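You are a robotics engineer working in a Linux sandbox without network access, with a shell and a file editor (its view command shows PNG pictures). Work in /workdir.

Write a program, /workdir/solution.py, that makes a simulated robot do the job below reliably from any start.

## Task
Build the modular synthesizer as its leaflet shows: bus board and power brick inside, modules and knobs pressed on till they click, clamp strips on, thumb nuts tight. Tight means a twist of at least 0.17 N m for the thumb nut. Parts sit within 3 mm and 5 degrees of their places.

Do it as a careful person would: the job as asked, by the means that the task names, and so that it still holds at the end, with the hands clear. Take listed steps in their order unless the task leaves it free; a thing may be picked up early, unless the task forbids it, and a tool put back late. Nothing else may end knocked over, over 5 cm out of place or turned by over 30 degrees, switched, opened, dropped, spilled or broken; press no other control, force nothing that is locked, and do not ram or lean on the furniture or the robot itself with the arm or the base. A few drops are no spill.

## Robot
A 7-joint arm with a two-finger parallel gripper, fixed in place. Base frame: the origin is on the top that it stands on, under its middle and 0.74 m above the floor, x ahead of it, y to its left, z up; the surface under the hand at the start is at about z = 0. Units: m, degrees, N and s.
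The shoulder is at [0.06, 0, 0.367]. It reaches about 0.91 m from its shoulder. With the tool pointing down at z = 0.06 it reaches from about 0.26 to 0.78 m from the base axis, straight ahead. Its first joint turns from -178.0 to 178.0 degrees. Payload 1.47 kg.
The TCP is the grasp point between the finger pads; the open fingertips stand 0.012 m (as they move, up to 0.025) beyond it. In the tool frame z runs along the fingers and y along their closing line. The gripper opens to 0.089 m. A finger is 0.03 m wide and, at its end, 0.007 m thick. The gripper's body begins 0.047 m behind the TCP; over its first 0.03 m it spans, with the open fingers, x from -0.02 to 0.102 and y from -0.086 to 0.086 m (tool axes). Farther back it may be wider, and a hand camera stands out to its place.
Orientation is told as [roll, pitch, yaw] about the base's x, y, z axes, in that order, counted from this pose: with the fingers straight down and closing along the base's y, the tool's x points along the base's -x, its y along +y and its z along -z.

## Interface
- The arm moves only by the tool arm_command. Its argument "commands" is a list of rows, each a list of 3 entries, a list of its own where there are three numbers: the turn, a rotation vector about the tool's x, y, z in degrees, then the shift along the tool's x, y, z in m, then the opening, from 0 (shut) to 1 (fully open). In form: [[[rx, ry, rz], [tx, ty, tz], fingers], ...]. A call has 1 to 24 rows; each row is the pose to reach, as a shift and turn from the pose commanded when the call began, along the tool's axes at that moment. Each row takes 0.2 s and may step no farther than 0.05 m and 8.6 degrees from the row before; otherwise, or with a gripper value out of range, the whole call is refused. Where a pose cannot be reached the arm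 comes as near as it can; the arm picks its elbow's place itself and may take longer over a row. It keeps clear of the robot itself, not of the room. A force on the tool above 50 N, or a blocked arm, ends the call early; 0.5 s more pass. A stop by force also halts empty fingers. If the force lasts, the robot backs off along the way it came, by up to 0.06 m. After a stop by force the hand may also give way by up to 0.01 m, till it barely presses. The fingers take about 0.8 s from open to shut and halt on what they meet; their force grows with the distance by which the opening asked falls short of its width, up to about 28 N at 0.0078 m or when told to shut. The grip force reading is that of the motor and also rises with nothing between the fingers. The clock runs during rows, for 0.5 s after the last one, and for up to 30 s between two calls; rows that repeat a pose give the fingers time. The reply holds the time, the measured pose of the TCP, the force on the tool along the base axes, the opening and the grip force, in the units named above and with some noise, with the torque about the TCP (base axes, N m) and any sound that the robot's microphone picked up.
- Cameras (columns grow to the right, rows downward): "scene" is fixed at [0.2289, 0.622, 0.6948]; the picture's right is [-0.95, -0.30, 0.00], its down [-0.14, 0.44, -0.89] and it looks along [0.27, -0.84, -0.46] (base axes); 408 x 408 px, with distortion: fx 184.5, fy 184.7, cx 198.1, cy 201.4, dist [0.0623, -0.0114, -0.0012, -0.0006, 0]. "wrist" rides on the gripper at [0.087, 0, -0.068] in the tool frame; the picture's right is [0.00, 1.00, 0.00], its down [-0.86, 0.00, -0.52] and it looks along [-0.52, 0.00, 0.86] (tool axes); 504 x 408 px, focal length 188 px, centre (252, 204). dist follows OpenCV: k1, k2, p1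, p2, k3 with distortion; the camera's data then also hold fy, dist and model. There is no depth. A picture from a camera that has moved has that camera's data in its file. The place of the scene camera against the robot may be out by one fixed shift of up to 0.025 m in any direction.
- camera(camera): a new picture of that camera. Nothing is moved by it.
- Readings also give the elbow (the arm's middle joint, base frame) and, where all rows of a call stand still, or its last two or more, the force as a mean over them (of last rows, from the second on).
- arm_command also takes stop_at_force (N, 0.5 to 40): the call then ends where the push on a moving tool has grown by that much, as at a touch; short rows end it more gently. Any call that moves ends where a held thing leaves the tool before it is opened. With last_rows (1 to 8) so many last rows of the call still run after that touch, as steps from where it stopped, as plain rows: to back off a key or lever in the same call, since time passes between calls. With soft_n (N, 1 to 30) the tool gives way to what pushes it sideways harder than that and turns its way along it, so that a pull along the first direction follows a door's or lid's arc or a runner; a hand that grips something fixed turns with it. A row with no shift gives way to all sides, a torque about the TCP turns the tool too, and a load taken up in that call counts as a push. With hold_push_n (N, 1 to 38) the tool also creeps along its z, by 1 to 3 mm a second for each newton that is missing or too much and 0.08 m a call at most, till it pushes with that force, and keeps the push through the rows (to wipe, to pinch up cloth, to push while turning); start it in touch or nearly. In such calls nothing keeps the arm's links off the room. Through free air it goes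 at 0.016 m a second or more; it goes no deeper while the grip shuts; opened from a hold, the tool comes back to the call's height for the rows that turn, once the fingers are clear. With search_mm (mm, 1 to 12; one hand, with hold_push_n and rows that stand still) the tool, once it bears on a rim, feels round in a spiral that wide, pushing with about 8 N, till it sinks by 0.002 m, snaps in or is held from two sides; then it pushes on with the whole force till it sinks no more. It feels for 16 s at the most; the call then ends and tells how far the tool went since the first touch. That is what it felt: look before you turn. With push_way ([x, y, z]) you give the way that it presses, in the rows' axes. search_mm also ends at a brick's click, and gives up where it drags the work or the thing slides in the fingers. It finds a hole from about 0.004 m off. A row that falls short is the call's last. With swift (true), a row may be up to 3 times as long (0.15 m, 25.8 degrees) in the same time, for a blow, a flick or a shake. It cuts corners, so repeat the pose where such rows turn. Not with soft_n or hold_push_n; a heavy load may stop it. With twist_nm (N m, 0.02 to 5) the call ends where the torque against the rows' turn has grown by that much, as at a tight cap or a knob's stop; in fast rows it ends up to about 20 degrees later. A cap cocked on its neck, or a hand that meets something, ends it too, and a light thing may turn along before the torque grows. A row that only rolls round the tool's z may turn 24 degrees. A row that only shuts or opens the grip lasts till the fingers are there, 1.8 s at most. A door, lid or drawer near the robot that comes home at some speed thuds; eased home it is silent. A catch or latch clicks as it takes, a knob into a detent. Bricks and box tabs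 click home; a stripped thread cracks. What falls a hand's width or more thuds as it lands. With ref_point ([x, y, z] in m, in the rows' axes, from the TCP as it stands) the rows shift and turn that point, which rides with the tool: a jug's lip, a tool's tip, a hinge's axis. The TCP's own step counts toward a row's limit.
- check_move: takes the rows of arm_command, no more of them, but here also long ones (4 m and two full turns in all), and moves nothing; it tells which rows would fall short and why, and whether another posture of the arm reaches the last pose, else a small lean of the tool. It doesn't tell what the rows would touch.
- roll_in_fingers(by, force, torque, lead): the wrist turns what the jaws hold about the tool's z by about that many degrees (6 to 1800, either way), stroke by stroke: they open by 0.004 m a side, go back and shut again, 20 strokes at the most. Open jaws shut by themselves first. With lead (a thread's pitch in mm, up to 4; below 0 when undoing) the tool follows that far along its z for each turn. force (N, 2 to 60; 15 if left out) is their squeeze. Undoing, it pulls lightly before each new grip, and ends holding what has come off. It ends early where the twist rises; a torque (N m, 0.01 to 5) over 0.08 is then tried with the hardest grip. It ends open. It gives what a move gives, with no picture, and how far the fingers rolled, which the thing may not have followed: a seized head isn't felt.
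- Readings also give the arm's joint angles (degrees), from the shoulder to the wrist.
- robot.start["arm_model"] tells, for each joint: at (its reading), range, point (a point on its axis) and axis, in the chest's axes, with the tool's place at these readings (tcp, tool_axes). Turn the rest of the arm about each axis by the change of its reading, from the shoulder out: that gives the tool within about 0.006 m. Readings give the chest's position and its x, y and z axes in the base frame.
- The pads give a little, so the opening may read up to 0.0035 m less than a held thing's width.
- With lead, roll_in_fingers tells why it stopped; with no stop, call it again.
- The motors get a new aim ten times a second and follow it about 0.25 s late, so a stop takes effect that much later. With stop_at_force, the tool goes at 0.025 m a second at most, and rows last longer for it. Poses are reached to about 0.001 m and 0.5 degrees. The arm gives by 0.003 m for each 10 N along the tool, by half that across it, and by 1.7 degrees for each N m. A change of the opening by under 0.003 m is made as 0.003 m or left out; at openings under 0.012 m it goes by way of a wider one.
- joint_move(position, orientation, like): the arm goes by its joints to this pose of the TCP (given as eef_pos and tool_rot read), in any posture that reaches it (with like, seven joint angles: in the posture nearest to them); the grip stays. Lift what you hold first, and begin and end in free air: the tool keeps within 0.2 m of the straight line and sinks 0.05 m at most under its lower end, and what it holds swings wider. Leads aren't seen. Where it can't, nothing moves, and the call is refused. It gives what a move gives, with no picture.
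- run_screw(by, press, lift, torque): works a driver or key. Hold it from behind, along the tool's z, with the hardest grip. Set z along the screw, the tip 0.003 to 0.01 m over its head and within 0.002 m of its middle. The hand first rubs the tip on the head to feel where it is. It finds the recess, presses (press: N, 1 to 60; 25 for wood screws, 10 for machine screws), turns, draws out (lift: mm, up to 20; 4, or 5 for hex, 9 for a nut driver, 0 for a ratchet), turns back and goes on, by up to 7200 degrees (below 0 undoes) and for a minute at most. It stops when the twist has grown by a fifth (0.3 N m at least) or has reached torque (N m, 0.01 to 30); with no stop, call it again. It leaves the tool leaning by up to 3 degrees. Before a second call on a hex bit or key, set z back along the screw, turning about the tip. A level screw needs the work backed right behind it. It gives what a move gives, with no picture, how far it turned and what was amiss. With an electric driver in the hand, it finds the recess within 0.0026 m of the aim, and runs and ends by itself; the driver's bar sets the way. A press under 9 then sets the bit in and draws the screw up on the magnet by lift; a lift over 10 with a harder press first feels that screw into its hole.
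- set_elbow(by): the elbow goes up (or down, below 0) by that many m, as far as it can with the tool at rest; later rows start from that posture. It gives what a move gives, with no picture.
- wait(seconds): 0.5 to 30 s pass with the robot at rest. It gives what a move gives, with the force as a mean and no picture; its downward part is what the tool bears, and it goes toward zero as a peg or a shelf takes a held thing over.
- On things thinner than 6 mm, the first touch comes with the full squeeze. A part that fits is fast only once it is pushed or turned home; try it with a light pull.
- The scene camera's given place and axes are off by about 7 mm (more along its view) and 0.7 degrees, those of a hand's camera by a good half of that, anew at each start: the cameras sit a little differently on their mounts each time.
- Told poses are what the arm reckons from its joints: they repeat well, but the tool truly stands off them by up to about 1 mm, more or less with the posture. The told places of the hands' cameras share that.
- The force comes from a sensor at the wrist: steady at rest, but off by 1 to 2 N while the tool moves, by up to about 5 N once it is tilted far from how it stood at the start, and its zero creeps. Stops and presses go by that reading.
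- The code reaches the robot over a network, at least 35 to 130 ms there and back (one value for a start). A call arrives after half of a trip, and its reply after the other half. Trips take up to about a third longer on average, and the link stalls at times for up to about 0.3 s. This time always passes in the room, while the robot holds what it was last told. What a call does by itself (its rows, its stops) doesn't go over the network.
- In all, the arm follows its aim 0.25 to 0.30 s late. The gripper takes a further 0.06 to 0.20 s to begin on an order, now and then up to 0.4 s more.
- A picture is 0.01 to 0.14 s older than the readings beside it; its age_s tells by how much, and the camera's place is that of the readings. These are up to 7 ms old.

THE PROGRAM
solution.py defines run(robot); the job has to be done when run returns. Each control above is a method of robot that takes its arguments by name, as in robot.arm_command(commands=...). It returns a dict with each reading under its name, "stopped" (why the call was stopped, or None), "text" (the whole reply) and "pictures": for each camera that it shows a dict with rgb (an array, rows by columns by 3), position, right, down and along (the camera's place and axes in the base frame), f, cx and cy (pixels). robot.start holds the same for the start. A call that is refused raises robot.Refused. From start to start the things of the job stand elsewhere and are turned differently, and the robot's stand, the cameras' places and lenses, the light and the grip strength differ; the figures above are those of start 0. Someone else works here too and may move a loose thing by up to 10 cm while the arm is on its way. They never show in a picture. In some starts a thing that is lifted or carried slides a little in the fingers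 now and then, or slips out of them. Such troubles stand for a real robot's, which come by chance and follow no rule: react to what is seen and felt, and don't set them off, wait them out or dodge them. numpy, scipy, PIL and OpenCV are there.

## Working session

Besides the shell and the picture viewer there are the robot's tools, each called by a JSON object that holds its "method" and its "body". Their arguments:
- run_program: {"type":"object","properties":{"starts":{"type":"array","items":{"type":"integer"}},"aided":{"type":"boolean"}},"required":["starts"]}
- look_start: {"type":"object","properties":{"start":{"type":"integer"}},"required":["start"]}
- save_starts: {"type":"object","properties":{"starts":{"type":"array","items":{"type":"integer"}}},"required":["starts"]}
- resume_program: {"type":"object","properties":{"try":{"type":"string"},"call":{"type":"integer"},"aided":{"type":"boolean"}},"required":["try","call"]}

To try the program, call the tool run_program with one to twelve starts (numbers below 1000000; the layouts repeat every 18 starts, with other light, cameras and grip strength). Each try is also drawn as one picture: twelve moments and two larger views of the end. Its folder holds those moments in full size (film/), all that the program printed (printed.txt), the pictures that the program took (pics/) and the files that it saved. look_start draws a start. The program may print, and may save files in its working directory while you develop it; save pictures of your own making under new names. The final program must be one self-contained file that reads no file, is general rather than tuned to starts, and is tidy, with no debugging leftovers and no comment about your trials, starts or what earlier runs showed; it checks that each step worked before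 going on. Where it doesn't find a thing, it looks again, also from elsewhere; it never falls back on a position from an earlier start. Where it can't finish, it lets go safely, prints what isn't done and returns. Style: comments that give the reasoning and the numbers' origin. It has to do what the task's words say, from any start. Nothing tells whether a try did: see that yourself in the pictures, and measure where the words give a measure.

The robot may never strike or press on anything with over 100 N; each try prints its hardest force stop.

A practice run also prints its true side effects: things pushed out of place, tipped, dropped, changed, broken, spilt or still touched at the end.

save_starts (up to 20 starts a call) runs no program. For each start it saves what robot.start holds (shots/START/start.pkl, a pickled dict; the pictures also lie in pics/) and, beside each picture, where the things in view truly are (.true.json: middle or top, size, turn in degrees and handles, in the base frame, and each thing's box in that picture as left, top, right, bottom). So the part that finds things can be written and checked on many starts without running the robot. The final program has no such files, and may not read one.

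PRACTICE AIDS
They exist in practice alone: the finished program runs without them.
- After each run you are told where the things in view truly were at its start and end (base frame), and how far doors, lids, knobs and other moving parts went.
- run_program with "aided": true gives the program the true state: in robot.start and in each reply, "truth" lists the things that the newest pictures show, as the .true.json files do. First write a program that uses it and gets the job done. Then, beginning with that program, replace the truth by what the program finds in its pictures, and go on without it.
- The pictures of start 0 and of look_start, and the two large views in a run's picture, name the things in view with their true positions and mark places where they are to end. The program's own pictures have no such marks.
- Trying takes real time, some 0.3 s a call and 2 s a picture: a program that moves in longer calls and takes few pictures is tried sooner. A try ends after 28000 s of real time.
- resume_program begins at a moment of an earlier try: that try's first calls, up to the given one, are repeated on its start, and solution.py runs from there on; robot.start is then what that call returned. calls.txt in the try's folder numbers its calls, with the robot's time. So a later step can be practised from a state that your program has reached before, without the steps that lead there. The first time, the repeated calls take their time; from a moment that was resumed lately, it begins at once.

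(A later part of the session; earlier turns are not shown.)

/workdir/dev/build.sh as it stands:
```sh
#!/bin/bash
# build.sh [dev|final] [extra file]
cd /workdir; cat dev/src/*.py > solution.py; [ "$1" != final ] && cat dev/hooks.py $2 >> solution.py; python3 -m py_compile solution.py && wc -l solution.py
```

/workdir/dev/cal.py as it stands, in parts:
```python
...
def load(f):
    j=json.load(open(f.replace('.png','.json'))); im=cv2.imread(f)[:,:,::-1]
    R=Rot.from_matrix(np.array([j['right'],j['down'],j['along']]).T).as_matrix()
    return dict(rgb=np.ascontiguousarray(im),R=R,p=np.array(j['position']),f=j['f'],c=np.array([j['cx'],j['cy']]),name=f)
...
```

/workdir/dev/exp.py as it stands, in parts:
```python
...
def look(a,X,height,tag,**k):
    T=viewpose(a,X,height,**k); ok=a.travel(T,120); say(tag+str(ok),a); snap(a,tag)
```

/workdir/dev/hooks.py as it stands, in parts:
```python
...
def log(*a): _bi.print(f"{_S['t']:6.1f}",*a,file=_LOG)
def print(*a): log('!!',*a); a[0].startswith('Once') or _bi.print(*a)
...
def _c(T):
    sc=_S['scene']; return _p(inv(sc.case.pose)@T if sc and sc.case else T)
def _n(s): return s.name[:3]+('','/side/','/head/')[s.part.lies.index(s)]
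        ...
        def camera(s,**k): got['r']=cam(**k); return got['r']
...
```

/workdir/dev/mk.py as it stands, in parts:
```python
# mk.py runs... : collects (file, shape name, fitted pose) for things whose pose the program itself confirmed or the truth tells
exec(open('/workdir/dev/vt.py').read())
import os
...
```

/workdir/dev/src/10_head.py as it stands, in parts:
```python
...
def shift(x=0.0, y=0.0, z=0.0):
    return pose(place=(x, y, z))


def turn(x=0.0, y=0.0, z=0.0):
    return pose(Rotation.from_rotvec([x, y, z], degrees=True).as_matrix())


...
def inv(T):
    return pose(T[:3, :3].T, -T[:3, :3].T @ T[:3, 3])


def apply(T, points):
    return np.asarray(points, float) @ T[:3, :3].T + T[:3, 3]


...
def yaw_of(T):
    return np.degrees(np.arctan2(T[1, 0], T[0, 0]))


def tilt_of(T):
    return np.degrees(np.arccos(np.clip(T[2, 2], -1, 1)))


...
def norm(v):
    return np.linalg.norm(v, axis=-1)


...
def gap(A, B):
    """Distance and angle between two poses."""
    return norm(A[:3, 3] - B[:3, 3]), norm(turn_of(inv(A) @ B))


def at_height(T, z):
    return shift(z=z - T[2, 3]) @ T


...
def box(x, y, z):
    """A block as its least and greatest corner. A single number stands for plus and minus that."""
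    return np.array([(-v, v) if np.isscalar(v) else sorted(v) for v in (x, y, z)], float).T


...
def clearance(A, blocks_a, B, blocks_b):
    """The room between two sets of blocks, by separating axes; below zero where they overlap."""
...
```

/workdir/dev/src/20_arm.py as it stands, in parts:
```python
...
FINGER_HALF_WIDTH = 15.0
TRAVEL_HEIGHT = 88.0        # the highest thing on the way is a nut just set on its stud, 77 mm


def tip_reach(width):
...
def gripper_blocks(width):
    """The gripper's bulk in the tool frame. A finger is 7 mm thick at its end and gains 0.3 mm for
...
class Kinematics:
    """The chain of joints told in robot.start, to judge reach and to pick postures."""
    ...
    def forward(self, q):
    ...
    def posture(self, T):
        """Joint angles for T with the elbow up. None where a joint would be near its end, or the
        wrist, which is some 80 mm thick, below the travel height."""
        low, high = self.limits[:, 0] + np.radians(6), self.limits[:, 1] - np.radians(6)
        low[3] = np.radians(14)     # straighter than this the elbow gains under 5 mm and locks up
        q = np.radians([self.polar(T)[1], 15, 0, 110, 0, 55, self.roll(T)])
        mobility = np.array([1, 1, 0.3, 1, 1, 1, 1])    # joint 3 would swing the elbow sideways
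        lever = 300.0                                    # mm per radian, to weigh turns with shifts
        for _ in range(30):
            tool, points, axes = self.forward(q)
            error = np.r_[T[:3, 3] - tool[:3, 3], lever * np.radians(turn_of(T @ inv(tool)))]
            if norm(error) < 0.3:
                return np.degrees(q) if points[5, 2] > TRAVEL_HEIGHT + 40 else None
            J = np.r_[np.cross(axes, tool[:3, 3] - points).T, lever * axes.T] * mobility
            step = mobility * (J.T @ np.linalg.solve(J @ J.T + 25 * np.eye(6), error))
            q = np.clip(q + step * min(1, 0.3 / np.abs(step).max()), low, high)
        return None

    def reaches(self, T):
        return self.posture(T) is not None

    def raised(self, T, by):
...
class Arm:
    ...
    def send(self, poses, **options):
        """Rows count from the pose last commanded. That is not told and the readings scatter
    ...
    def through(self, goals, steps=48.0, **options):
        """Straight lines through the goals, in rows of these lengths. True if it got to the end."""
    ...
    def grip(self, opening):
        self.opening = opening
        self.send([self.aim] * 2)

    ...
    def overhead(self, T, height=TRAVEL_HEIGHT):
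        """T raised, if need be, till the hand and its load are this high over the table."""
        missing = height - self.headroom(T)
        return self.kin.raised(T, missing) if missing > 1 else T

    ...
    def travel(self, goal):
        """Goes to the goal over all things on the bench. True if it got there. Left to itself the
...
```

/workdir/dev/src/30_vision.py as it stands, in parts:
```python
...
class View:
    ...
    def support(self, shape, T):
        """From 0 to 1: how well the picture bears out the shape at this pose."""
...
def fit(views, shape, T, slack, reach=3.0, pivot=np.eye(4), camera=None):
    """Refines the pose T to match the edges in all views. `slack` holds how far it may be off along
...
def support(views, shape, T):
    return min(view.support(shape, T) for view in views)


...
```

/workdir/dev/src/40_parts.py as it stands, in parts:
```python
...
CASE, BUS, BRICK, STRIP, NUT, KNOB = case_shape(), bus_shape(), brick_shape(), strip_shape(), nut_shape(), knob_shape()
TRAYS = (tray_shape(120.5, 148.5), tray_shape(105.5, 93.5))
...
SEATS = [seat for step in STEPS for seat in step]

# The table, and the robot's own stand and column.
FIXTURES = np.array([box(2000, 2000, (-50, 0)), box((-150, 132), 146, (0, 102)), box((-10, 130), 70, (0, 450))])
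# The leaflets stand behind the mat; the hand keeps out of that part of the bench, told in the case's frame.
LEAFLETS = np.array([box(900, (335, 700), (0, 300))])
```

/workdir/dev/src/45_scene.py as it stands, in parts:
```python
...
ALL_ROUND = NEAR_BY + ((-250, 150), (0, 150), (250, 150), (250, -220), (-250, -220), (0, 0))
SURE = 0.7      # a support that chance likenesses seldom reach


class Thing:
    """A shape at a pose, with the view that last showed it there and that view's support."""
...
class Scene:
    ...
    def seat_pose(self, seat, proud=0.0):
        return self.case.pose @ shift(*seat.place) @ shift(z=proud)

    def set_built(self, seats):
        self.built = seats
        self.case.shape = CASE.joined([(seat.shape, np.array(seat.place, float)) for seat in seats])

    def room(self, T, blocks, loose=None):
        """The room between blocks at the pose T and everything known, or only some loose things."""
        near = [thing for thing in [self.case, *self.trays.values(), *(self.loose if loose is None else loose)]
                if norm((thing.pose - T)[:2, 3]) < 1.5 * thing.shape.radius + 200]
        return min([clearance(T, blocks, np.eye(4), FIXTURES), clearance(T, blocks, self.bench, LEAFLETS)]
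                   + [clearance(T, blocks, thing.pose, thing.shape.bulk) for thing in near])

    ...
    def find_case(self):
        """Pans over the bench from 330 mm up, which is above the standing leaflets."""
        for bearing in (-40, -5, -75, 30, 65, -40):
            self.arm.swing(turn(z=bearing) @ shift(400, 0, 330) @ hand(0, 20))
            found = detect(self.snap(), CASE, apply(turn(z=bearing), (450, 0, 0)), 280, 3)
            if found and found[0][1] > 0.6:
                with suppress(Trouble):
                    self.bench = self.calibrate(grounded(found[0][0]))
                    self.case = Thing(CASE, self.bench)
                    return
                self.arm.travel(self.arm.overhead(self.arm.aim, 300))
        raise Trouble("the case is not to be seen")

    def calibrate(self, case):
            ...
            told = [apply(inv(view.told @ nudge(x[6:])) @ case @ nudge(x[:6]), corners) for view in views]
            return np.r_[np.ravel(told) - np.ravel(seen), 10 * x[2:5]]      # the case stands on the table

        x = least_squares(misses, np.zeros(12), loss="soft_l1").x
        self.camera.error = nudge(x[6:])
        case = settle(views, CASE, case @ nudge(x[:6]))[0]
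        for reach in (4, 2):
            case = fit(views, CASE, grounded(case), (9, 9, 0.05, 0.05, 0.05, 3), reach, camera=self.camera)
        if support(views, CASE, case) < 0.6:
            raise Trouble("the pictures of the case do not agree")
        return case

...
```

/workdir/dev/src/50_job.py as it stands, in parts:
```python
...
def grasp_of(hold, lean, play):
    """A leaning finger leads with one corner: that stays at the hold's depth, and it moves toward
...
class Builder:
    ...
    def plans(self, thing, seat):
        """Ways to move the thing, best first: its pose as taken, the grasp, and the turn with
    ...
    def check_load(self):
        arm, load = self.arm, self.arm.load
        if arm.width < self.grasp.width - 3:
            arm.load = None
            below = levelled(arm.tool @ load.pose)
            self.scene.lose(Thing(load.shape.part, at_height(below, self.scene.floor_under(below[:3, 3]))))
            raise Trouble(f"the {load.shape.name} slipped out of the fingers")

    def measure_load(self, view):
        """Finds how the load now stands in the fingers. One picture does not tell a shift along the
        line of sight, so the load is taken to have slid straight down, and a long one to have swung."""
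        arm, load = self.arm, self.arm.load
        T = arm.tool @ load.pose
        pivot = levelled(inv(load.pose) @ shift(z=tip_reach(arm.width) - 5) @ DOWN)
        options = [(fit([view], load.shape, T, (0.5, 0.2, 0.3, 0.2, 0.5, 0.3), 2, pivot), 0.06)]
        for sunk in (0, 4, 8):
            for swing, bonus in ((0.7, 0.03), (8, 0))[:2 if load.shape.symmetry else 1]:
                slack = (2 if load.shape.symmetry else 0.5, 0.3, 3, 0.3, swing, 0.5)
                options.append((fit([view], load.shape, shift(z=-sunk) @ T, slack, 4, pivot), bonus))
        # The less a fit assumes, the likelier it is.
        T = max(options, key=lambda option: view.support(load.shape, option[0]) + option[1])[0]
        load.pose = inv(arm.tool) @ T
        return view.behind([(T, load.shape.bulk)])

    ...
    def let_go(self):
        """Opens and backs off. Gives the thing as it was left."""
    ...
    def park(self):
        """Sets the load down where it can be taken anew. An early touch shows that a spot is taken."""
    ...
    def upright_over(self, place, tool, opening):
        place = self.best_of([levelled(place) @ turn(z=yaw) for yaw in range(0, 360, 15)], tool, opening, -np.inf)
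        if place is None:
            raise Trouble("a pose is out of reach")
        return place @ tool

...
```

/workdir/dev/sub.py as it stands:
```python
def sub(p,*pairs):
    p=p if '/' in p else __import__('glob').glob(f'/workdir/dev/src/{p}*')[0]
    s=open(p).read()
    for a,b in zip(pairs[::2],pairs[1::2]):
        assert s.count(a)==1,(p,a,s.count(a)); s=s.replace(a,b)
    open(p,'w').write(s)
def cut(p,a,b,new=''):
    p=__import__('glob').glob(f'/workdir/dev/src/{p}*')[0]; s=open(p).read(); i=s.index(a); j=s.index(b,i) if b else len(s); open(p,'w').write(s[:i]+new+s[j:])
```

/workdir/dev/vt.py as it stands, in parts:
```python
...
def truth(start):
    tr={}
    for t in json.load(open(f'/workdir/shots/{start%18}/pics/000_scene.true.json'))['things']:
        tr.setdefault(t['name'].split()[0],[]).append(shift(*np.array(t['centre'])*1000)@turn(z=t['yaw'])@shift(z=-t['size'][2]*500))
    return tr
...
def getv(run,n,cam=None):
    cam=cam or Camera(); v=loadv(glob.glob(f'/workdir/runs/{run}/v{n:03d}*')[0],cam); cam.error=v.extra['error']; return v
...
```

```bash
cd /workdir && cat > /tmp/w.py <<'EOF'
exec(open('/workdir/dev/vt.py').read())
import re
d=pickle.load(open('shots/4/start.pkl','rb')); k=Kinematics(d); print(k.points.round())
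rows=[]
for f in sorted(glob.glob('runs/01[01]_*/log.txt')):
    for l in open(f,errors='ignore'):
        m=re.search(r' w [0-9.-]+ \[([^\]]*)\](.*)',l)
        if m:
            q=np.array(m.group(1).split(),float); T,P,A=k.forward(np.radians(q))
            fat=np.array([box((-40,102),86,(-100,-47))]); 
            r=dict(f=f[5:16],t=l.split()[0],q=q,tool=T[:3,3].round(),tilt=round(180-tilt_of(T)),wr=round(norm(P[5,:2]-P[0,:2])),wz=round(P[5,2]),fl=round(norm(P[6,:2]-P[0,:2])),
                   hand=round(clearance(T,gripper_blocks(34),np.eye(4),FIXTURES[1:])),fat=round(clearance(T,fat,np.eye(4),FIXTURES[1:])),msg=m.group(2)[m.group(2).find('(row'):][:60] if 'reach' in l else '')
            rows.append(r)
for r in rows:
    if r['msg']: print(*[f"{a}={b}" for a,b in r.items()])
ok=[r for r in rows if not r['msg']]
for key in ('wr','hand','fat'):
    print(key)
    for r in sorted(ok,key=lambda r:r[key])[:40:8]: print('  ',*[f"{a}={b}" for a,b in r.items()])
EOF
python3 /tmp/w.py | sed 's/  */ /g; s/\. / /g' | cut -c1-230
```

```text
[[ 60 -0 367.]
 [ 60 -0 367.]
 [155 204 555.]
 [202 180 557.]
 [476 -34 510.]
 [476 -34 510.]
 [527 -91 413.]]
f=010_start18 t=397.6 q=[ 82 -3 -106 182 -63 -8 158.] tool=[248 39 83.] tilt=10 wr=117 wz=313 fl=176 hand=21 fat=-15 msg=(row 12: joint 4 at its end (1 is at the shoulder); short by
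f=010_start19 t=1310.0 q=[-94 18 100 168 -75 19 78.] tool=[316 102 113.] tilt=10 wr=201 wz=353 fl=253 hand=104 fat=130 msg=(row 24: the arm would meet the robot's body; short by 0.034
f=010_start32 t=328.3 q=[ -76 5 18 170 -118 8 -31.] tool=[ 198 -137 66.] tilt=11 wr=185 wz=321 fl=176 hand=5 fat=-19 msg=(row 2: the arm would meet the robot's body; short by 0.012 
f=010_start32 t=337.6 q=[ 47 94 -88 156 -99 -94 176.] tool=[237 -77 118.] tilt=12 wr=263 wz=357 fl=225 hand=53 fat=31 msg=(row 4: joint 6, 7 at its end (1 is at the shoulder); short 
f=010_start32 t=338.8 q=[ 47 93 -88 156 -99 -94 175.] tool=[240 -74 119.] tilt=12 wr=263 wz=357 fl=226 hand=55 fat=33 msg=(row 1: joint 6, 7 at its end (1 is at the shoulder); short 
f=010_start32 t=355.1 q=[ -60 79 -12 38 -175 -95 169.] tool=[ 239 -408 120.] tilt=32 wr=638 wz=289 fl=523 hand=250 fat=267 msg=(row 23: joint 5, 6 at its end (1 is at the shoulder); short
f=010_start32 t=357.7 q=[ -61 78 -12 38 -175 -95 169.] tool=[ 234 -414 127.] tilt=31 wr=640 wz=301 fl=525 hand=255 fat=270 msg=(row 2: joint 5, 6 at its end (1 is at the shoulder); short 
f=010_start32 t=360.2 q=[ -61 76 -12 41 -174 -94 169.] tool=[ 236 -412 132.] tilt=31 wr=638 wz=305 fl=523 hand=254 fat=269 msg=(row 2: joint 5, 6 at its end (1 is at the shoulder); short 
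f=010_start32 t=362.5 q=[ -61 76 -13 41 -174 -95 169.] tool=[ 230 -411 136.] tilt=32 wr=638 wz=306 fl=522 hand=251 fat=267 msg=(row 1: joint 5, 6 at its end (1 is at the shoulder); short 
f=010_start32 t=364.8 q=[ -62 76 -13 40 -174 -95 169.] tool=[ 225 -418 138.] tilt=31 wr=639 wz=312 fl=525 hand=255 fat=270 msg=(row 1: joint 5, 6 at its end (1 is at the shoulder); short 
f=010_start32 t=367.2 q=[ -62 76 -13 40 -174 -95 169.] tool=[ 225 -418 138.] tilt=31 wr=639 wz=312 fl=525 hand=255 fat=270 msg=(row 1: joint 5, 6 at its end (1 is at the shoulder); short 
f=010_start32 t=372.1 q=[ -31 80 -92 104 -111 -95 176.] tool=[ 130 -387 196.] tilt=12 wr=490 wz=431 fl=425 hand=197 fat=199 msg=(row 14: joint 6, 7 at its end (1 is at the shoulder); short
f=010_start32 t=383.1 q=[ -90 92 -29 27 -155 -96 166.] tool=[ 10 -435 54.] tilt=32 wr=632 wz=224 fl=517 hand=263 fat=278 msg=(row 1: joint 6 at its end (1 is at the shoulder); short by 
f=010_start32 t=619.4 q=[ -68 5 10 170 -118 7 -30.] tool=[ 196 -134 66.] tilt=10 wr=185 wz=320 fl=175 hand=5 fat=-19 msg=(row 2: the arm would meet the robot's body; short by 0.014 
f=010_start32 t=638.2 q=[ 30 11 -69 169 -134 6 6.] tool=[ 196 -132 68.] tilt=18 wr=192 wz=326 fl=160 hand=4 fat=-21 msg=(row 2: the arm would meet the robot's body; short by 0.015 
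f=010_start32 t=647.5 q=[ 47 96 -88 156 -99 -95 176.] tool=[233 -80 117.] tilt=13 wr=263 wz=357 fl=224 hand=50 fat=28 msg=(row 9: joint 6, 7 at its end (1 is at the shoulder); short 
f=010_start32 t=839.3 q=[ 24 83 -88 148 -92 -83 175.] tool=[ 265 -193 115.] tilt=0 wr=303 wz=362 fl=281 hand=79 fat=60 msg=(row 11: joint 7 at its end (1 is at the shoulder); short by
f=010_start32 t=850.9 q=[ -90 5 31 171 -116 8 -34.] tool=[ 197 -131 67.] tilt=9 wr=180 wz=320 fl=173 hand=5 fat=-20 msg=(row 2: the arm would meet the robot's body; short by 0.014 
f=010_start32 t=879.1 q=[ 32 80 -89 157 -92 -78 176.] tool=[ 245 -163 114.] tilt=3 wr=258 wz=364 fl=243 hand=55 fat=59 msg=(row 5: joint 7 at its end (1 is at the shoulder); short by 
f=010_start32 t=1872.5 q=[-175 -59 90 114 61 78 48.] tool=[ 265 -451 236.] tilt=0 wr=441 wz=483 fl=496 hand=273 fat=247 msg=(row 12: joint 1 at its end (1 is at the shoulder); short by
f=011_start22 t=412.7 q=[ -20 8 -35 167 -129 2 -15.] tool=[ 191 -136 65.] tilt=10 wr=201 wz=321 fl=173 hand=0 fat=-24 msg=(row 2: the arm would meet the robot's body; short by 0.014 
f=011_start22 t=1067.0 q=[ -25 7 -31 168 -126 2 -20.] tool=[ 192 -131 66.] tilt=9 wr=196 wz=321 fl=171 hand=1 fat=-24 msg=(row 2: the arm would meet the robot's body; short by 0.014 
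f=011_start22 t=1088.6 q=[ 21 87 -84 135 -113 -94 176.] tool=[ 239 -138 130.] tilt=27 wr=364 wz=336 fl=294 hand=69 fat=68 msg=(row 11: joint 6, 7 at its end (1 is at the shoulder); short
f=011_start22 t=1113.6 q=[ -49 5 -8 170 -119 6 -28.] tool=[ 193 -132 65.] tilt=10 wr=185 wz=320 fl=172 hand=3 fat=-22 msg=(row 2: the arm would meet the robot's body; short by 0.014 
f=011_start22 t=1115.6 q=[-49 -11 -12 181 -82 7 -70.] tool=[ 197 -131 93.] tilt=10 wr=131 wz=340 fl=172 hand=6 fat=-20 msg=(row 1: joint 4 at its end (1 is at the shoulder); short by 
wr
 f=010_start28 t=51.8 q=[-17 -54 13 174 12 59 73.] tool=[269 -23 229.] tilt=1 wr=132 wz=474 fl=208 hand=75 fat=50 msg=
 f=010_start28 t=760.9 q=[-18 -53 14 174 13 59 72.] tool=[266 -23 224.] tilt=0 wr=134 wz=471 fl=208 hand=75 fat=49 msg=
 f=010_start28 t=1170.3 q=[-18 -52 13 174 12 59 72.] tool=[264 -25 221.] tilt=1 wr=136 wz=470 fl=208 hand=73 fat=47 msg=
 f=011_start18 t=723.8 q=[ 113 -11 -143 177 -75 -2 134.] tool=[237 31 67.] tilt=10 wr=139 wz=300 fl=178 hand=46 fat=20 msg=
 f=010_start28 t=679.3 q=[-87 -50 10 172 9 72 90.] tool=[ 99 -151 220.] tilt=14 wr=142 wz=478 fl=192 hand=29 fat=6 msg=
hand
 f=010_start32 t=890.7 q=[ 44 69 -70 168 -74 -48 -4.] tool=[ 193 -138 36.] tilt=17 wr=187 wz=294 fl=185 hand=-2 fat=-21 msg=
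 f=010_start32 t=637.0 q=[ 30 11 -69 169 -134 6 6.] tool=[ 196 -132 68.] tilt=18 wr=192 wz=326 fl=160 hand=4 fat=-21 msg=
 f=011_start22 t=1062.7 q=[ -25 6 -31 168 -125 3 -20.] tool=[ 196 -138 68.] tilt=10 wr=196 wz=323 fl=175 hand=5 fat=-19 msg=
 f=010_start32 t=639.3 q=[ 69 20 -104 169 -138 -7 15.] tool=[ 199 -125 99.] tilt=18 wr=196 wz=356 fl=158 hand=7 fat=-18 msg=
 f=010_start32 t=349.6 q=[ 79 68 -63 153 -112 -42 71.] tool=[197 -37 37.] tilt=32 wr=256 wz=259 fl=180 hand=9 fat=-13 msg=
fat
 f=011_start22 t=1109.7 q=[ -50 5 -8 170 -120 6 -28.] tool=[ 190 -134 65.] tilt=10 wr=185 wz=320 fl=170 hand=0 fat=-25 msg=
 f=011_start22 t=1114.6 q=[ -49 5 -8 170 -119 6 -28.] tool=[ 193 -132 65.] tilt=10 wr=185 wz=320 fl=172 hand=3 fat=-22 msg=
 f=010_start32 t=618.3 q=[ -68 4 10 170 -118 7 -30.] tool=[ 198 -139 69.] tilt=11 wr=186 wz=323 fl=177 hand=7 fat=-18 msg=
 f=010_start22 t=831.9 q=[ 31 17 -34 170 73 32 -17.] tool=[198 5 38.] tilt=25 wr=175 wz=292 fl=176 hand=5 fat=-16 msg=
 f=010_start19 t=562.7 q=[ 78 -49 -126 172 -118 35 172.] tool=[231 39 35.] tilt=10 wr=149 wz=265 fl=165 hand=22 fat=-13 msg=
```

```bash
cd /workdir && python3 - <<'EOF'
exec(open('dev/sub.py').read())
sub('20','''        low[3] = np.radians(14)     # straighter than this the elbow gains under 5 mm and locks up
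''','''        low[3] = np.radians(14)     # straighter than this the elbow gains under 5 mm and locks up
        low[4], high[4] = np.radians([-75, 75])     # or the wrist would flip over on the way there
''','''        return self.posture(T) is not None
''','''        """The arm refuses poses in which its gripper, reckoned some 145 mm wide, meets its stand."""
        return clearance(T, gripper_blocks(62), np.eye(4), STAND) > 0 and self.posture(T) is not None
''','''TRAVEL_HEIGHT = 88.0        # the highest thing on the way is a nut just set on its stud, 77 mm
''','''TRAVEL_HEIGHT = 88.0        # the highest thing on the way is a nut just set on its stud, 77 mm
STAND = np.array([box((-150, 132), 146, (0, 102)), box((-10, 130), 70, (0, 450))])      # and the column on it
''')
sub('40','''# The table, and the robot's own stand and column.
FIXTURES = np.array([box(2000, 2000, (-50, 0)), box((-150, 132), 146, (0, 102)), box((-10, 130), 70, (0, 450))])
''','''FIXTURES = np.array([box(2000, 2000, (-50, 0)), *STAND])        # the table and the robot
''')
sub('45','''                if norm((thing.pose - T)[:2, 3]) < 1.5 * thing.shape.radius + 200]''','''                if thing.score > LIKELY and norm((thing.pose - T)[:2, 3]) < 1.5 * thing.shape.radius + 200]''',
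'''SURE = 0.7      # a support that chance likenesses seldom reach
''','''LIKELY, SURE = 0.6, 0.7      # supports that chance likenesses seldom and hardly ever reach
''','found[0][1] > 0.6','found[0][1] > LIKELY','support(views, CASE, case) < 0.6','support(views, CASE, case) < LIKELY')
sub('50','''        for sunk in (0, 4, 8):
            for swing, bonus in ((0.7, 0.03), (8, 0))[:2 if load.shape.symmetry else 1]:
                slack = (2 if load.shape.symmetry else 0.5, 0.3, 3, 0.3, swing, 0.5)
                options.append((fit([view], load.shape, shift(z=-sunk) @ T, slack, 4, pivot), bonus))
''','''        slips = ((2, 0.7, 0.03), (2, 8, 0)) if load.shape.radius > 50 else ((0.5, 0.5, 0.03),)
        for sunk, (aside, swing, bonus) in product((0, 4, 8), slips):
            slack = (aside, 0.3, 3, 0.3, swing, 0.5)
            options.append((fit([view], load.shape, shift(z=-sunk) @ T, slack, 4, pivot), bonus))
''')
EOF
cat > /tmp/p2.py <<'EOF'
exec(open('/workdir/dev/vt.py').read())
v=getv('011_start18',3); mount=inv(v.extra['tool'])@v.pose
for s in range(18):
    d=pickle.load(open(f'shots/{s}/start.pkl','rb')); B=Builder(type('R',(),dict(start=d))); sc=B.scene; tr=truth(s); C=tr['synthesizer'][0]; sc.case=Thing(CASE,C); sc.bench=C; sc.mount=mount
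    got=[]; B.arm.travel=lambda T: got.append(T); sc.snap=lambda: None
    key={'bus board':'bus','power brick':'power','clamp strip':'clamp'}
    for S in dict.fromkeys(x.shape for x in SEATS):
        if S.symmetry: sc.loose+=[Thing(S,T) for T in tr.get(key.get(S.name,S.name.split()[0]),[])]
    if 'thumb' not in tr: print(s,'no nuts'); continue
    N=min(tr['thumb'],key=lambda T:norm((T-C)[:2,3])); N=shift(*N[:3,3])@turn(z=yaw_of(N))
    sc.loose+=[Thing(NUT,N@shift(50*k)) for k in range(4)]+[Thing(KNOB,N@shift(50*k,-55)) for k in range(3)]+[Thing(KNOB,N@shift(50*k,-110)) for k in range(4)]
    sc.trays={0:Thing(TRAYS[1],at_height(N@shift(75,-55),0)),1:Thing(TRAYS[0],at_height(tr['red'][0]@shift(-2,72),0))}
    o=[]; t0=time.time()
    for x,y in ALL_ROUND:
        try: sc.look(apply(C,(x,y,10)),300,yaw_of(C)+(90 if abs(x)>280 else 0))
        except Trouble: o.append('NOLOOK')
    for seat in SEATS:
        L=[t for t in sc.loose if t.shape is seat.shape]
        if L:
            t=min(L,key=lambda t:norm(t.centre-sc.seat_pose(seat)[:3,3]))
            try: sc.look(t.centre,max(150,1.4*t.shape.radius))
            except Trouble: o.append('NOLOOK')
            p=next(B.plans(t,seat),None); sc.loose.remove(t)
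            if p is None: o.append(seat.shape.name[:3]+':NONE')
            else: o.append(f"{seat.shape.name[0]}{180-tilt_of(p[1].tool):.0f}"+('t' if p[1].opening-p[1].width<10 else '')+(':PARK' if p[2] is None else ''))
            if seat.finish:
                try: B.upright_over(sc.seat_pose(seat,5),grasp_of(NUT.holds[0],0,8).tool,32)
                except Trouble: o.append('NOFIN')
        sc.set_built(sc.built+[seat])
    print(s,np.round(C[:2,3]),np.round(N[:2,3]),round(time.time()-t0),' '.join(o))
EOF
python3 /tmp/p2.py
```

```text
0 [ 474. -163.] [309. -33.] 6 b0 p0 r18 b10 y0 g25:PARK w39:PARK c0 c0 t0 t10 t18 t18 k10 k10 k0 k0 k10 k0 k10
1 [ 474. -163.] [301. -31.] 6 b0 p0 r18 b10 y0 g25:PARK w39:PARK c0 c0 t0 t10 t18 t18 k10 k10 k0 k0 k10 k0 k10
2 [ 440. -121.] [274.   2.] 7 b0 p0 r10 b0 y0 g10 w32:PARK c0 c0 t10t t18 t18 t25 k10 k10 k10 k0 k10 k0 k10
3 [ 474. -163.] [308. -35.] 6 b0 p18 r18 b10 y0 g25:PARK w39:PARK c0 c0 t0 t10 t18 t18 k10 k10 k0 k0 k10 k0 k10
4 [ 220. -350.] [ 195. -142.] 6 b0 p0 r0 b0 y0 g10 w25:PARK c0 c0 t10t t18 t25 t25 k10 k10 k10 k0 k10 k0 k10
5 [ 474. -163.] [294. -40.] 6 b0 p0 r18 b0 y0 g25:PARK w39:PARK c0 c0 t0 t10 t18 t18 k10 k10 k0 k0 k10 k0 k10
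6 [ 470. -155.] [309. -33.] 6 b0 p0 r18 b10 y0 g25:PARK w39:PARK c0 c0 t0 t10 t18 t18 k10 k10 k0 k0 k10 k0 k10
7 [ 220. -350.] [ 195. -142.] 6 b0 p0 r0 b0 y0 g10 w18:PARK c0 c0 t10t t18 t25 t25 k10 k10 k10 k0 k10 k0 k10
8 [ 220. -400.] [ 167. -191.] 6 b0 p0 r10 b0 y0 g18:PARK w39:PARK c0 c0 t10t t18 t18 t25t k10 k10 k10 k0 k10 k0 k10
9 [ 474. -155.] [309. -33.] 6 b0 p0 r18 b10 y0 g25:PARK w39:PARK c0 c0 t0 t10 t18 t18 k10 k10 k0 k0 k10 k0 k10
10 [ 226. -339.] [ 195. -142.] 6 b0 p25t r0 b0 y0 g10 w18:PARK c0 c0 t10t t18 t25 t25 k10 k10 k10 k0 k10 k0 k10
11 [ 467. -150.] [309. -33.] 6 b0 p0 r18 b10 y0 g25:PARK w39:PARK c0t c0 t0 t10 t18 t18 k10 k10 k0 k0 k10 k0 k10
12 [ 220. -350.] [ 195. -142.] 5 b0 p0 r0 b0 y0 g10 w18:PARK c0 c0 t10t t18 t25 t25 k10 k10 k10 k0 k10 k0 k10
13 [ 474. -163.] [296. -39.] 6 b0 p0 r18 b10 y0 g25:PARK w39:PARK c0 c0 t0 t10 t18 t18 k10 k10 k0 k0 k10 k0 k10
14 [ 220. -350.] [ 195. -142.] 6 b0 p0 r0 b0 y0 g10 w18:PARK c0 c0 t10t t18 t25 t25 k10 k10 k10 k0 k10 k0 k10
15 [ 474. -163.] [299. -43.] 6 b0 p0 r18 b10 y0 g25:PARK w39:PARK c0 c0 t0 t10 t18 t18 k10 k10 k0 k0 k10 k0 k10
16 [ 474. -163.] [309. -33.] 6 b0 p0 r18 b10 y0 g25:PARK w39:PARK c0 c0 t0 t10 t18 t18 k10 k10 k0 k0 k10 k0 k10
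17 [ 474. -163.] [309. -33.] 6 b0 p0 r18 b10 y0 g25:PARK w39:PARK c0 c0 t0 t10 t18 t18 k10 k10 k0 k0 k10 k0 k10
```

```bash
cd /workdir && python3 - <<'EOF'
exec(open('dev/sub.py').read())
sub('20','''        low[4], high[4] = np.radians([-75, 75])     # or the wrist would flip over on the way there
''','''        low[4], high[4], low[5] = np.radians([-100, 100, 12])      # or the wrist flips over on the way there
''')
EOF
python3 /tmp/p2.py
```

```text
0 [ 474. -163.] [309. -33.] 9 b0 p0 r18:PARK b10 y0 g25:PARK w39:PARK c0 c0 t18 t18 t18 t18 k10 k10 k18 k10 k18 k10 k18
1 [ 474. -163.] [301. -31.] 8 b0 p0 r18:PARK b10 y0 g25:PARK w39:PARK c0 c0 t18 t18 t18 t18 k10 k10 k18 k10 k18 k10 k10
2 [ 440. -121.] [274.   2.] 7 b10 p0 r10 b0 y0 g32 NOFIN w32:PARK NOFIN c0 c0 t18 t18 t18 NOFIN t25 k18 k10 k18 k10 k18 k10 k10
3 [ 474. -163.] [308. -35.] 9 b0 p18 r18:PARK b10 y0 g25:PARK w39:PARK c0 c0 t18 t18 t18 t18 k10 k10 k18 k10 k18 k10 k18
4 [ 220. -350.] [ 195. -142.] 7 b10 p10 r0 b0 y0 g25 NOFIN w25:PARK NOFIN c0 c0 t18 t18 t25 NOFIN t25 k18 k10 k18 k10 k18 k18 k18 NOFIN
5 [ 474. -163.] [294. -40.] 8 b0 p0 r39 b0 y0 g25:PARK w39:PARK c0 c0 t18 t18 t18 t18 k10 k10 k18 k10 k18 k10 k10
6 [ 470. -155.] [309. -33.] 9 b0 p0 r18:PARK b10 y0 g25:PARK w39:PARK NOFIN c0 c0 t18 t18 t18 t18 k10 k10 k18 k10 k18 k10 k18
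7 [ 220. -350.] [ 195. -142.] 8 b10 p10 r0 b0 y0 g10:PARK NOFIN w18:PARK NOFIN c0 c0 t18 t18 t25 NOFIN t25 k18 k10 k18 k10 k18 k18 k18 NOFIN
8 [ 220. -400.] [ 167. -191.] 8 b0 p0 r10 b0 y0 g18:PARK w39:PARK NOFIN c0 c0 t18t t18 t18 t25t k10 k18 k18 k10 k18 k18 k18
9 [ 474. -155.] [309. -33.] 8 b0 p0 r18:PARK b10 y0 g25:PARK w39:PARK c0 c0 t18 t18 t18 t18 k10 k10 k18 k10 k18 k10 k18
10 [ 226. -339.] [ 195. -142.] 8 b10 p25t r0 b0 y0 g10:PARK NOFIN w18:PARK NOFIN c0 c0 t18 t18 t25 NOFIN t25 k18 k10 k18 k10 k18 k18 k18 NOFIN
11 [ 467. -150.] [309. -33.] 9 b0 p0 r18:PARK b10 y0 g25:PARK w39:PARK NOFIN c0t c0 t18 t18 t18 t18 k10 k10 k18 k10 k18 k10 k18
12 [ 220. -350.] [ 195. -142.] 8 b10 p10 r0 b0 y0 g10:PARK NOFIN w18:PARK NOFIN c0 c0 t18 t18 t25 NOFIN t25 k18 k10 k18 k10 k18 k18 k18 NOFIN
13 [ 474. -163.] [296. -39.] 9 b0 p0 r18:PARK b10 y0 g25:PARK w39:PARK c0 c0 t18 t18 t18 t18 k10 k10 k18 k10 k18 k10 k10
14 [ 220. -350.] [ 195. -142.] 9 b10 p10 r0 b0 y0 g10:PARK NOFIN w18:PARK NOFIN c0 c0 t18 t18 t25 NOFIN t25 k18 k10 k18 k10 k18 k18 k18 NOFIN
15 [ 474. -163.] [299. -43.] 9 b0 p0 r18:PARK b10 y0 g25:PARK w39:PARK c0 c0 t18 t18 t18 t18 k10 k10 k18 k10 k18 k10 k10
16 [ 474. -163.] [309. -33.] 9 b0 p0 r18:PARK b10 y0 g25:PARK w39:PARK c0 c0 t18 t18 t18 t18 k10 k10 k18 k10 k18 k10 k18
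17 [ 474. -163.] [309. -33.] 9 b0 p0 r18:PARK b10 y0 g25:PARK w39:PARK c0 c0 t18 t18 t18 t18 k10 k10 k18 k10 k18 k10 k18
```

```bash
cd /workdir && python3 - <<'EOF'
exec(open('dev/sub.py').read())
sub('20','''        low[4], high[4], low[5] = np.radians([-100, 100, 12])      # or the wrist flips over on the way there
''','')
EOF
python3 /tmp/p2.py | cut -c1-150; grep -a ' arm_' runs/011_start18/log.txt | awk '$1>330 && $1<425' | sed 's/  */ /g; s/F \[[^]]*\]//' | cut -c1-120 | grep -v 'T0\.[0-9]\]\|y[-0-9.]*\] ' | head -24
```

```text
0 [ 474. -163.] [309. -33.] 4 b0 p0 r18 b10 y0 g25 w39 c0 c0 t0 t10 t10 t18 k10 k10 k0 k0 k10 k0 k10
1 [ 474. -163.] [301. -31.] 4 b0 p0 r18 b10 y0 g25 w39 c0 c0 t0 t10 t10 t18 k10 k10 k0 k0 k10 k0 k10
2 [ 440. -121.] [274.   2.] 4 b0 p0 r10 b0 y0 g10 w32 c0 c0 t10 t10 t18 t25 k10 k10 k10 k0 k10 k0 k10
3 [ 474. -163.] [308. -35.] 4 b0 p18 r18 b10 y0 g25 w39 c0 c0 t0 t10 t10 t18 k10 k10 k0 k0 k10 k0 k10
4 [ 220. -350.] [ 195. -142.] 4 b0 p0 r0 b0 y0 g10 w25 c0 c0 t18 t18 t25 t25 k10 k10 k10 k0 k10 k0 k10
5 [ 474. -163.] [294. -40.] 4 b0 p0 r18 b0 y0 g25 w39 c0 c0 t0 t10 t10 t18 k10 k10 k0 k0 k10 k0 k10
6 [ 470. -155.] [309. -33.] 4 b0 p0 r18 b10 y0 g25 w39 c0 c0 t0 t10 t10 t18 k10 k10 k0 k0 k10 k0 k10
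7 [ 220. -350.] [ 195. -142.] 4 b0 p0 r0 b0 y0 g10 w18 c0 c0 t18 t18 t25 t25 k10 k10 k10 k0 k10 k0 k10
8 [ 220. -400.] [ 167. -191.] 5 b0 p0 r10 b0 y0 g18 w39 c0 c0 t10t t18 t18 t25t k10 k10 k10 k0 k10 k0 k10
9 [ 474. -155.] [309. -33.] 5 b0 p0 r18 b10 y0 g25 w39 c0 c0 t0 t10 t10 t18 k10 k10 k0 k0 k10 k0 k10
10 [ 226. -339.] [ 195. -142.] 4 b0 p25t r0 b0 y0 g10 w18 c0 c0 t18 t18 t25 t25 k10 k10 k10 k0 k10 k0 k10
11 [ 467. -150.] [309. -33.] 4 b0 p0 r18 b10 y0 g25 w39 c0t c0 t0 t10 t10 t18 k10 k10 k0 k0 k10 k0 k10
12 [ 220. -350.] [ 195. -142.] 4 b0 p0 r0 b0 y0 g10 w18 c0 c0 t18 t18 t25 t25 k10 k10 k10 k0 k10 k0 k10
13 [ 474. -163.] [296. -39.] 4 b0 p0 r18 b10 y0 g25 w39 c0 c0 t0 t10 t10 t18 k10 k10 k0 k0 k10 k0 k10
14 [ 220. -350.] [ 195. -142.] 4 b0 p0 r0 b0 y0 g10 w18 c0 c0 t18 t18 t25 t25 k10 k10 k10 k0 k10 k0 k10
15 [ 474. -163.] [299. -43.] 4 b0 p0 r18 b10 y0 g25 w39 c0 c0 t0 t10 t10 t18 k10 k10 k0 k0 k10 k0 k10
16 [ 474. -163.] [309. -33.] 4 b0 p0 r18 b10 y0 g25 w39 c0 c0 t0 t10 t10 t18 k10 k10 k0 k0 k10 k0 k10
17 [ 474. -163.] [309. -33.] 4 b0 p0 r18 b10 y0 g25 w39 c0 c0 t0 t10 t10 t18 k10 k10 k0 k0 k10 k0 k10
 366.8 #194 arm_18 [-302.8 13.3 93.5 y176.7 T14.7]  w 0.0 [-25 60 -11 70 14 37 9] 
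 369.4 #196 arm_5 [-355.7 11.2 90.6 y179.6 T25.0]  w 32.0 [-23 68 -14 60 11 29 11] 
 372.7 #198 arm_10 [-369.8 11.1 59.2 y179.5 T25.0]  w 32.0 [-25 78 -14 48 11 32 12] 
 374.1 #199 arm_2 [-369.8 11.1 59.2 y179.6 T25.0]  w 22.1 [-25 78 -14 48 11 32 12] 
 378.4 #200 arm_18 [44.3 0.2 143.3 y179.9 T24.9]  w 22.1 [ 59 16 -69 160 6 -5 33] 
 384.0 #202 arm_18 [43.8 0.3 84.0 y-179.9 T24.9]  w 22.1 [ 28 26 -39 157 0 -18 41] stopped in row 17: TOUCH
 385.2 #203 arm_2 [43.8 0.3 83.9 y-179.9 T24.9]  w 27.1 [ 28 26 -39 157 0 -18 41] 
 386.3 #204 arm_2 [56.9 -0.4 113.2 y-179.9 T24.9]  w 27.1 [ 44 20 -51 161 6 -12 36] 
 399.9 #211 arm_14 [-307.7 -118.4 95.0 y-173.8 T14.7]  w 0.0 [-14 75 -20 42 23 50 8] 
 402.8 #213 arm_8 [-347.1 -131.0 86.7 y179.6 T38.8]  w 32.0 [ -4 79 -33 54 20 19 27] 
 406.0 #215 arm_10 [-366.5 -131.8 59.2 y179.5 T38.7]  w 32.0 [-12 93 -35 30 18 27 32] 
 407.5 #216 arm_2 [-366.5 -131.8 59.3 y179.5 T38.8]  w 22.1 [-12 93 -35 30 18 27 32] 
 409.1 #217 arm_4 [-365.9 -132.1 214.4 y179.9 T38.9]  w 22.1 [ -4 69 -36 51 21 31 22] 
 414.0 #219 arm_5 [86.7 -0.3 143.0 y-179.9 T38.9]  w 22.1 [ -15 -1 3 158 -118 23 147] 
 419.7 #221 arm_18 [87.3 0.1 84.1 y180.0 T38.7]  w 22.1 [ -15 14 5 154 -131 30 164] stopped in row 17: TOUCH
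 421.0 #222 arm_2 [87.2 0.0 84.1 y180.0 T38.7]  w 27.1 [ -15 14 5 154 -131 30 164] 
 422.0 #223 arm_2 [107.7 -0.2 108.7 y179.9 T38.7]  w 27.1 [ -13 5 5 158 -125 28 159] 
```

```bash
cd /workdir && cat > dev/drop.py <<'EOF'

# ---- drop test: lets go of some parts on the way, skips the tightening
import random as _rnd
DROP_P=dict(bus=.4,pow=.4,red=.3,blu=.3,yel=.3,gre=.2,whi=.2,cla=.4,thu=.5,kno=.4)
_D=dict(left=None,seat=None,armed=False)
_inst=Builder.install
def _install(self,seat):
    if _D['seat'] is None: _rnd.seed(int(self.scene.camera.error[0,3]*1e4))
    _D['seat']=seat; _D['armed']=_rnd.random()<DROP_P[seat.shape.name[:3]]
    try: _inst(self,seat)
    except Trouble as t:
        log('!! FAILED',t); _bi.print('FAILED',seat.shape.name)
        if self.arm.load:
            with suppress(Trouble): self.park()
        if self.arm.load: self.let_go()
        self.scene.set_built(self.scene.built+[seat])
Builder.install=_install
Builder.review=lambda self,seats: None
Builder.tighten=lambda self,seat: None
_carry=Builder.carry
def _carry2(self,place):
    if _D['armed']:
        _D['armed']=False; arm=self.arm; start=arm.overhead(arm.aim); end=arm.overhead(place@inv(arm.load.pose)); s=_rnd.uniform(-0.15,1.0)
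        if s<0: mid=shift(z=(start[2,3]-arm.aim[2,3])*0.5)@arm.aim; arm.through([mid]); nxt=start
        else:
            a,b=arm.kin.posture(start),arm.kin.posture(end)
            f=lambda s: at_height(arm.kin.forward(np.radians(a+s*(b-a)))[0],start[2,3]+s*(end[2,3]-start[2,3]))
            d=gap(start,end)[0]; arm.travel(f(max(s-60/d,0))); nxt=f(min(s+20/d,1))
        log('!! DROP',_n(arm.load.shape),round(s,2),_c(nxt))
        arm.opening=arm.width+12; arm.through([nxt],25); arm.send([arm.aim]*3); arm.grip(0); self.check_load()
    return _carry(self,place)
Builder.carry=_carry2
EOF
dev/build.sh dev dev/drop.py
```

```text
1712 solution.py
```

{"method": "run_program", "body": {"starts": [0,4,8,2], "aided": true}}

```text
start 0: the program ran to its end; ended at 4645 s after 1286 calls; force stops 0; side effects: none; picture: runs/012_start0/film.png
truly, at the start (base frame, m): synthesizer case middle [0.474, -0.163, 0.034], turned 135.0 degrees; bus board middle [0.68, 0.005, 0.016], turned -38.0 degrees; power brick middle [0.711, -0.249, 0.013], turned -166.0 degrees; clamp strip middle [0.608, -0.056, 0.022], turned 142.0 degrees; clamp strip middle [0.579, -0.093, 0.022], turned 142.0 degrees; red oscillator module middle [0.776, -0.28, 0.026], turned 135.0 degrees; blue filter module middle [0.676, -0.38, 0.026], turned 135.0 degrees; yellow envelope module middle [0.622, -0.327, 0.026], turned 135.0 degrees; white mixer module middle [0.83, -0.334, 0.026], turned 135.0 degrees; green delay module middle [0.73, -0.434, 0.026], turned 135.0 degrees; thumb nut middle [0.309, -0.033, 0.011], turned 135.0 degrees; thumb nut middle [0.274, 0.002, 0.011], turned 135.0 degrees; thumb nut middle [0.238, 0.038, 0.011], turned 135.0 degrees; thumb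 nut middle [0.203, 0.073, 0.011], turned 135.0 degrees; encoder knob middle [0.387, 0.045, 0.013], turned 135.0 degrees; encoder knob middle [0.351, 0.08, 0.013], turned 135.0 degrees
truly, at the end (base frame, m): synthesizer case middle [0.471, -0.161, 0.034], turned 135.0 degrees; clamp strip middle [0.597, -0.079, 0.022], turned 142.0 degrees; clamp strip middle [0.579, -0.093, 0.022], turned 142.0 degrees; red oscillator module middle [0.528, -0.219, 0.05], turned 135.0 degrees; blue filter module middle [0.5, -0.19, 0.05], turned 135.0 degrees; yellow envelope module middle [0.471, -0.161, 0.05], turned 135.0 degrees; white mixer module middle [0.413, -0.103, 0.05], turned 135.0 degrees; green delay module middle [0.442, -0.132, 0.05], turned 135.0 degrees; thumb nut middle [0.344, -0.115, 0.07], turned 119.0 degrees; thumb nut middle [0.318, 0.042, 0.028], turned 140.0 degrees; thumb nut middle [0.426, -0.033, 0.071], turned 105.0 degrees; encoder knob middle [0.313, 0.041, 0.013], turned 135.0 degrees; encoder knob middle [0.317, 0.118, 0.013], turned 134.0 degrees; knob tray middle [0.295, 0.059, 0.006], turned 135.0 degrees; strip rest middle [0.613, -0.049, 0.009], turned 142.0 degrees
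FAILED clamp strip
FAILED clamp strip
FAILED thumb nut
FAILED knob
FAILED knob
The synthesizer is built.

start 4: the program ran to its end; ended at 8220 s after 2286 calls; force stops 0; side effects: none; picture: runs/012_start4/film.png
truly, at the start (base frame, m): synthesizer case middle [0.22, -0.35, 0.034], turned 90.0 degrees; bus board middle [0.46, -0.436, 0.017], turned 73.0 degrees; power brick middle [0.346, -0.587, 0.013], turned 11.0 degrees; clamp strip middle [0.404, -0.328, 0.022], turned 87.0 degrees; clamp strip middle [0.357, -0.326, 0.022], turned 87.0 degrees; red oscillator module middle [0.361, -0.653, 0.026], turned 87.0 degrees; blue filter module middle [0.219, -0.647, 0.026], turned 87.0 degrees; yellow envelope module middle [0.045, -0.567, 0.022], turned -161.0 degrees; white mixer module middle [0.357, -0.729, 0.026], turned 87.0 degrees; green delay module middle [0.215, -0.723, 0.026], turned 87.0 degrees; thumb nut middle [0.195, -0.142, 0.011], turned 90.0 degrees; thumb nut middle [0.195, -0.092, 0.011], turned 90.0 degrees; encoder knob middle [0.305, -0.142, 0.013], turned 90.0 degrees; encoder knob middle [0.305, -0.042, 0.013], turned 90.0 degrees; encoder knob middle [0.25, -0.142, 0.013], turned 90.0 degrees; strip rest middle [0.413, -0.328, 0.009], turned 87.0 degrees
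truly, at the end (base frame, m): synthesizer case middle [0.217, -0.348, 0.034], turned 91.0 degrees; bus board middle [0.43, -0.44, 0.017], turned 70.0 degrees; clamp strip middle [0.275, -0.349, 0.054], turned 91.0 degrees; clamp strip middle [0.159, -0.35, 0.054], turned 91.0 degrees; red oscillator module middle [0.218, -0.43, 0.05], turned 91.0 degrees; blue filter module middle [0.218, -0.389, 0.05], turned 91.0 degrees; yellow envelope module middle [0.217, -0.348, 0.05], turned 91.0 degrees; white mixer module middle [0.216, -0.267, 0.05], turned 91.0 degrees; green delay module middle [0.216, -0.308, 0.05], turned 91.0 degrees; thumb nut middle [0.161, -0.471, 0.071], turned -58.0 degrees; thumb nut middle [0.273, -0.225, 0.071], turned 32.0 degrees; thumb nut middle [0.175, -0.037, 0.016], turned 72.0 degrees; thumb nut middle [0.157, -0.227, 0.071], turned -58.0 degrees; encoder knob middle [0.463, -0.249, 0.015], turned -16.0 degrees; encoder knob middle [0.25, -0.348, 0.06], turned 136.0 degrees; encoder knob middle [0.251, -0.429, 0.06], turned -84.0 degrees
FAILED bus board
FAILED thumb nut
FAILED knob
FAILED knob
FAILED knob
FAILED knob
FAILED knob
The synthesizer is built.

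start 8: the program ran to its end; ended at 5145 s after 1797 calls; force stops 0; side effects: none; picture: runs/012_start8/film.png
truly, at the start (base frame, m): synthesizer case middle [0.22, -0.4, 0.034], turned 90.0 degrees; bus board middle [0.472, -0.314, 0.012], turned 111.0 degrees; power brick middle [0.359, -0.62, 0.013], turned 90.0 degrees; clamp strip middle [0.389, -0.414, 0.022], turned 91.0 degrees; clamp strip middle [0.342, -0.415, 0.022], turned 91.0 degrees; red oscillator module middle [0.36, -0.696, 0.026], turned 90.0 degrees; blue filter module middle [0.218, -0.695, 0.026], turned 90.0 degrees; yellow envelope module middle [0.214, -0.608, 0.026], turned 102.0 degrees; white mixer module middle [0.359, -0.772, 0.026], turned 90.0 degrees; green delay module middle [0.217, -0.771, 0.026], turned 90.0 degrees; thumb nut middle [0.167, -0.191, 0.011], turned 84.0 degrees; thumb nut middle [0.172, -0.142, 0.011], turned 84.0 degrees; thumb nut middle [0.177, -0.092, 0.011], turned 84.0 degrees; thumb nut middle [0.182, -0.042, 0.011], turned 84.0 degrees; encoder knob middle [0.276, -0.203, 0.013], turned 84.0 degrees; encoder knob middle [0.281, -0.153, 0.013], turned 84.0 degrees
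truly, at the end (base frame, m): synthesizer case middle [0.22, -0.4, 0.034], turned 90.0 degrees; bus board middle [0.194, -0.4, 0.019], turned 90.0 degrees; power brick middle [0.246, -0.401, 0.017], turned 90.0 degrees; clamp strip middle [0.162, -0.4, 0.054], turned 89.0 degrees; clamp strip middle [0.081, -0.43, 0.008], turned 74.0 degrees; red oscillator module middle [0.22, -0.482, 0.05], turned 90.0 degrees; blue filter module middle [0.22, -0.441, 0.05], turned 90.0 degrees; yellow envelope module middle [0.223, -0.623, 0.024], turned 101.0 degrees; white mixer module middle [0.221, -0.319, 0.05], turned 89.0 degrees; green delay module middle [0.22, -0.36, 0.05], turned 89.0 degrees; thumb nut middle [0.185, -0.45, 0.062], turned 27.0 degrees; thumb nut middle [0.258, -0.216, 0.015], turned 63.0 degrees; thumb nut middle [0.159, -0.553, 0.007], turned 46.0 degrees; thumb nut middle [0.106, -0.55, 0.007], turned 145.0 degrees; encoder knob middle [0.464, -0.228, 0.01], turned 35.0 degrees; encoder knob middle [0.421, -0.182, 0.009], turned 68.0 degrees
FAILED yellow module
FAILED clamp strip
FAILED thumb nut
FAILED thumb nut
FAILED thumb nut
FAILED thumb nut
FAILED knob
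FAILED knob
FAILED knob
FAILED knob
FAILED knob
FAILED knob
The synthesizer is built.

start 2: the program ran to its end; ended at 6832 s after 1939 calls; force stops 0; side effects: none; picture: runs/012_start2/film.png
truly, at the start (base frame, m): synthesizer case middle [0.44, -0.121, 0.034], turned 134.0 degrees; bus board middle [0.642, 0.032, 0.022], turned 117.0 degrees; power brick middle [0.701, -0.207, 0.013], turned 128.0 degrees; clamp strip middle [0.572, -0.017, 0.022], turned 131.0 degrees; clamp strip middle [0.537, -0.048, 0.022], turned 131.0 degrees; red oscillator module middle [0.749, -0.266, 0.026], turned 128.0 degrees; blue filter module middle [0.636, -0.353, 0.026], turned 128.0 degrees; yellow envelope module middle [0.59, -0.293, 0.026], turned 128.0 degrees; white mixer module middle [0.795, -0.327, 0.026], turned 128.0 degrees; green delay module middle [0.683, -0.413, 0.026], turned 128.0 degrees; thumb nut middle [0.274, 0.002, 0.011], turned 135.0 degrees; thumb nut middle [0.238, 0.038, 0.011], turned 135.0 degrees; thumb nut middle [0.203, 0.073, 0.011], turned 135.0 degrees; thumb nut middle [0.168, 0.108, 0.011], turned 135.0 degrees; encoder knob middle [0.351, 0.08, 0.013], turned 135.0 degrees; encoder knob middle [0.316, 0.115, 0.013], turned 135.0 degrees
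truly, at the end (base frame, m): synthesizer case middle [0.44, -0.122, 0.034], turned 134.0 degrees; bus board middle [0.539, -0.083, 0.01], turned 133.0 degrees; clamp strip middle [0.399, -0.162, 0.054], turned 134.0 degrees; clamp strip middle [0.482, -0.082, 0.054], turned -46.0 degrees; red oscillator module middle [0.497, -0.18, 0.05], turned 134.0 degrees; blue filter module middle [0.469, -0.151, 0.05], turned 134.0 degrees; yellow envelope module middle [0.44, -0.122, 0.05], turned 135.0 degrees; white mixer module middle [0.383, -0.063, 0.05], turned 134.0 degrees; green delay module middle [0.412, -0.092, 0.05], turned 134.0 degrees; thumb nut middle [0.484, -0.249, 0.07], turned 121.0 degrees; thumb nut middle [0.359, 0.028, 0.009], turned 155.0 degrees; thumb nut middle [0.396, 0.006, 0.071], turned 59.0 degrees; thumb nut middle [0.314, -0.075, 0.071], turned 106.0 degrees; encoder knob middle [0.474, -0.203, 0.06], turned 43.0 degrees; encoder knob middle [0.464, -0.098, 0.06], turned 149.0 degrees; encoder knob middle [0.445, -0.174, 0.06], turned 162.0 degrees
FAILED bus board
FAILED thumb nut
FAILED knob
FAILED knob
FAILED knob
The synthesizer is built.
```

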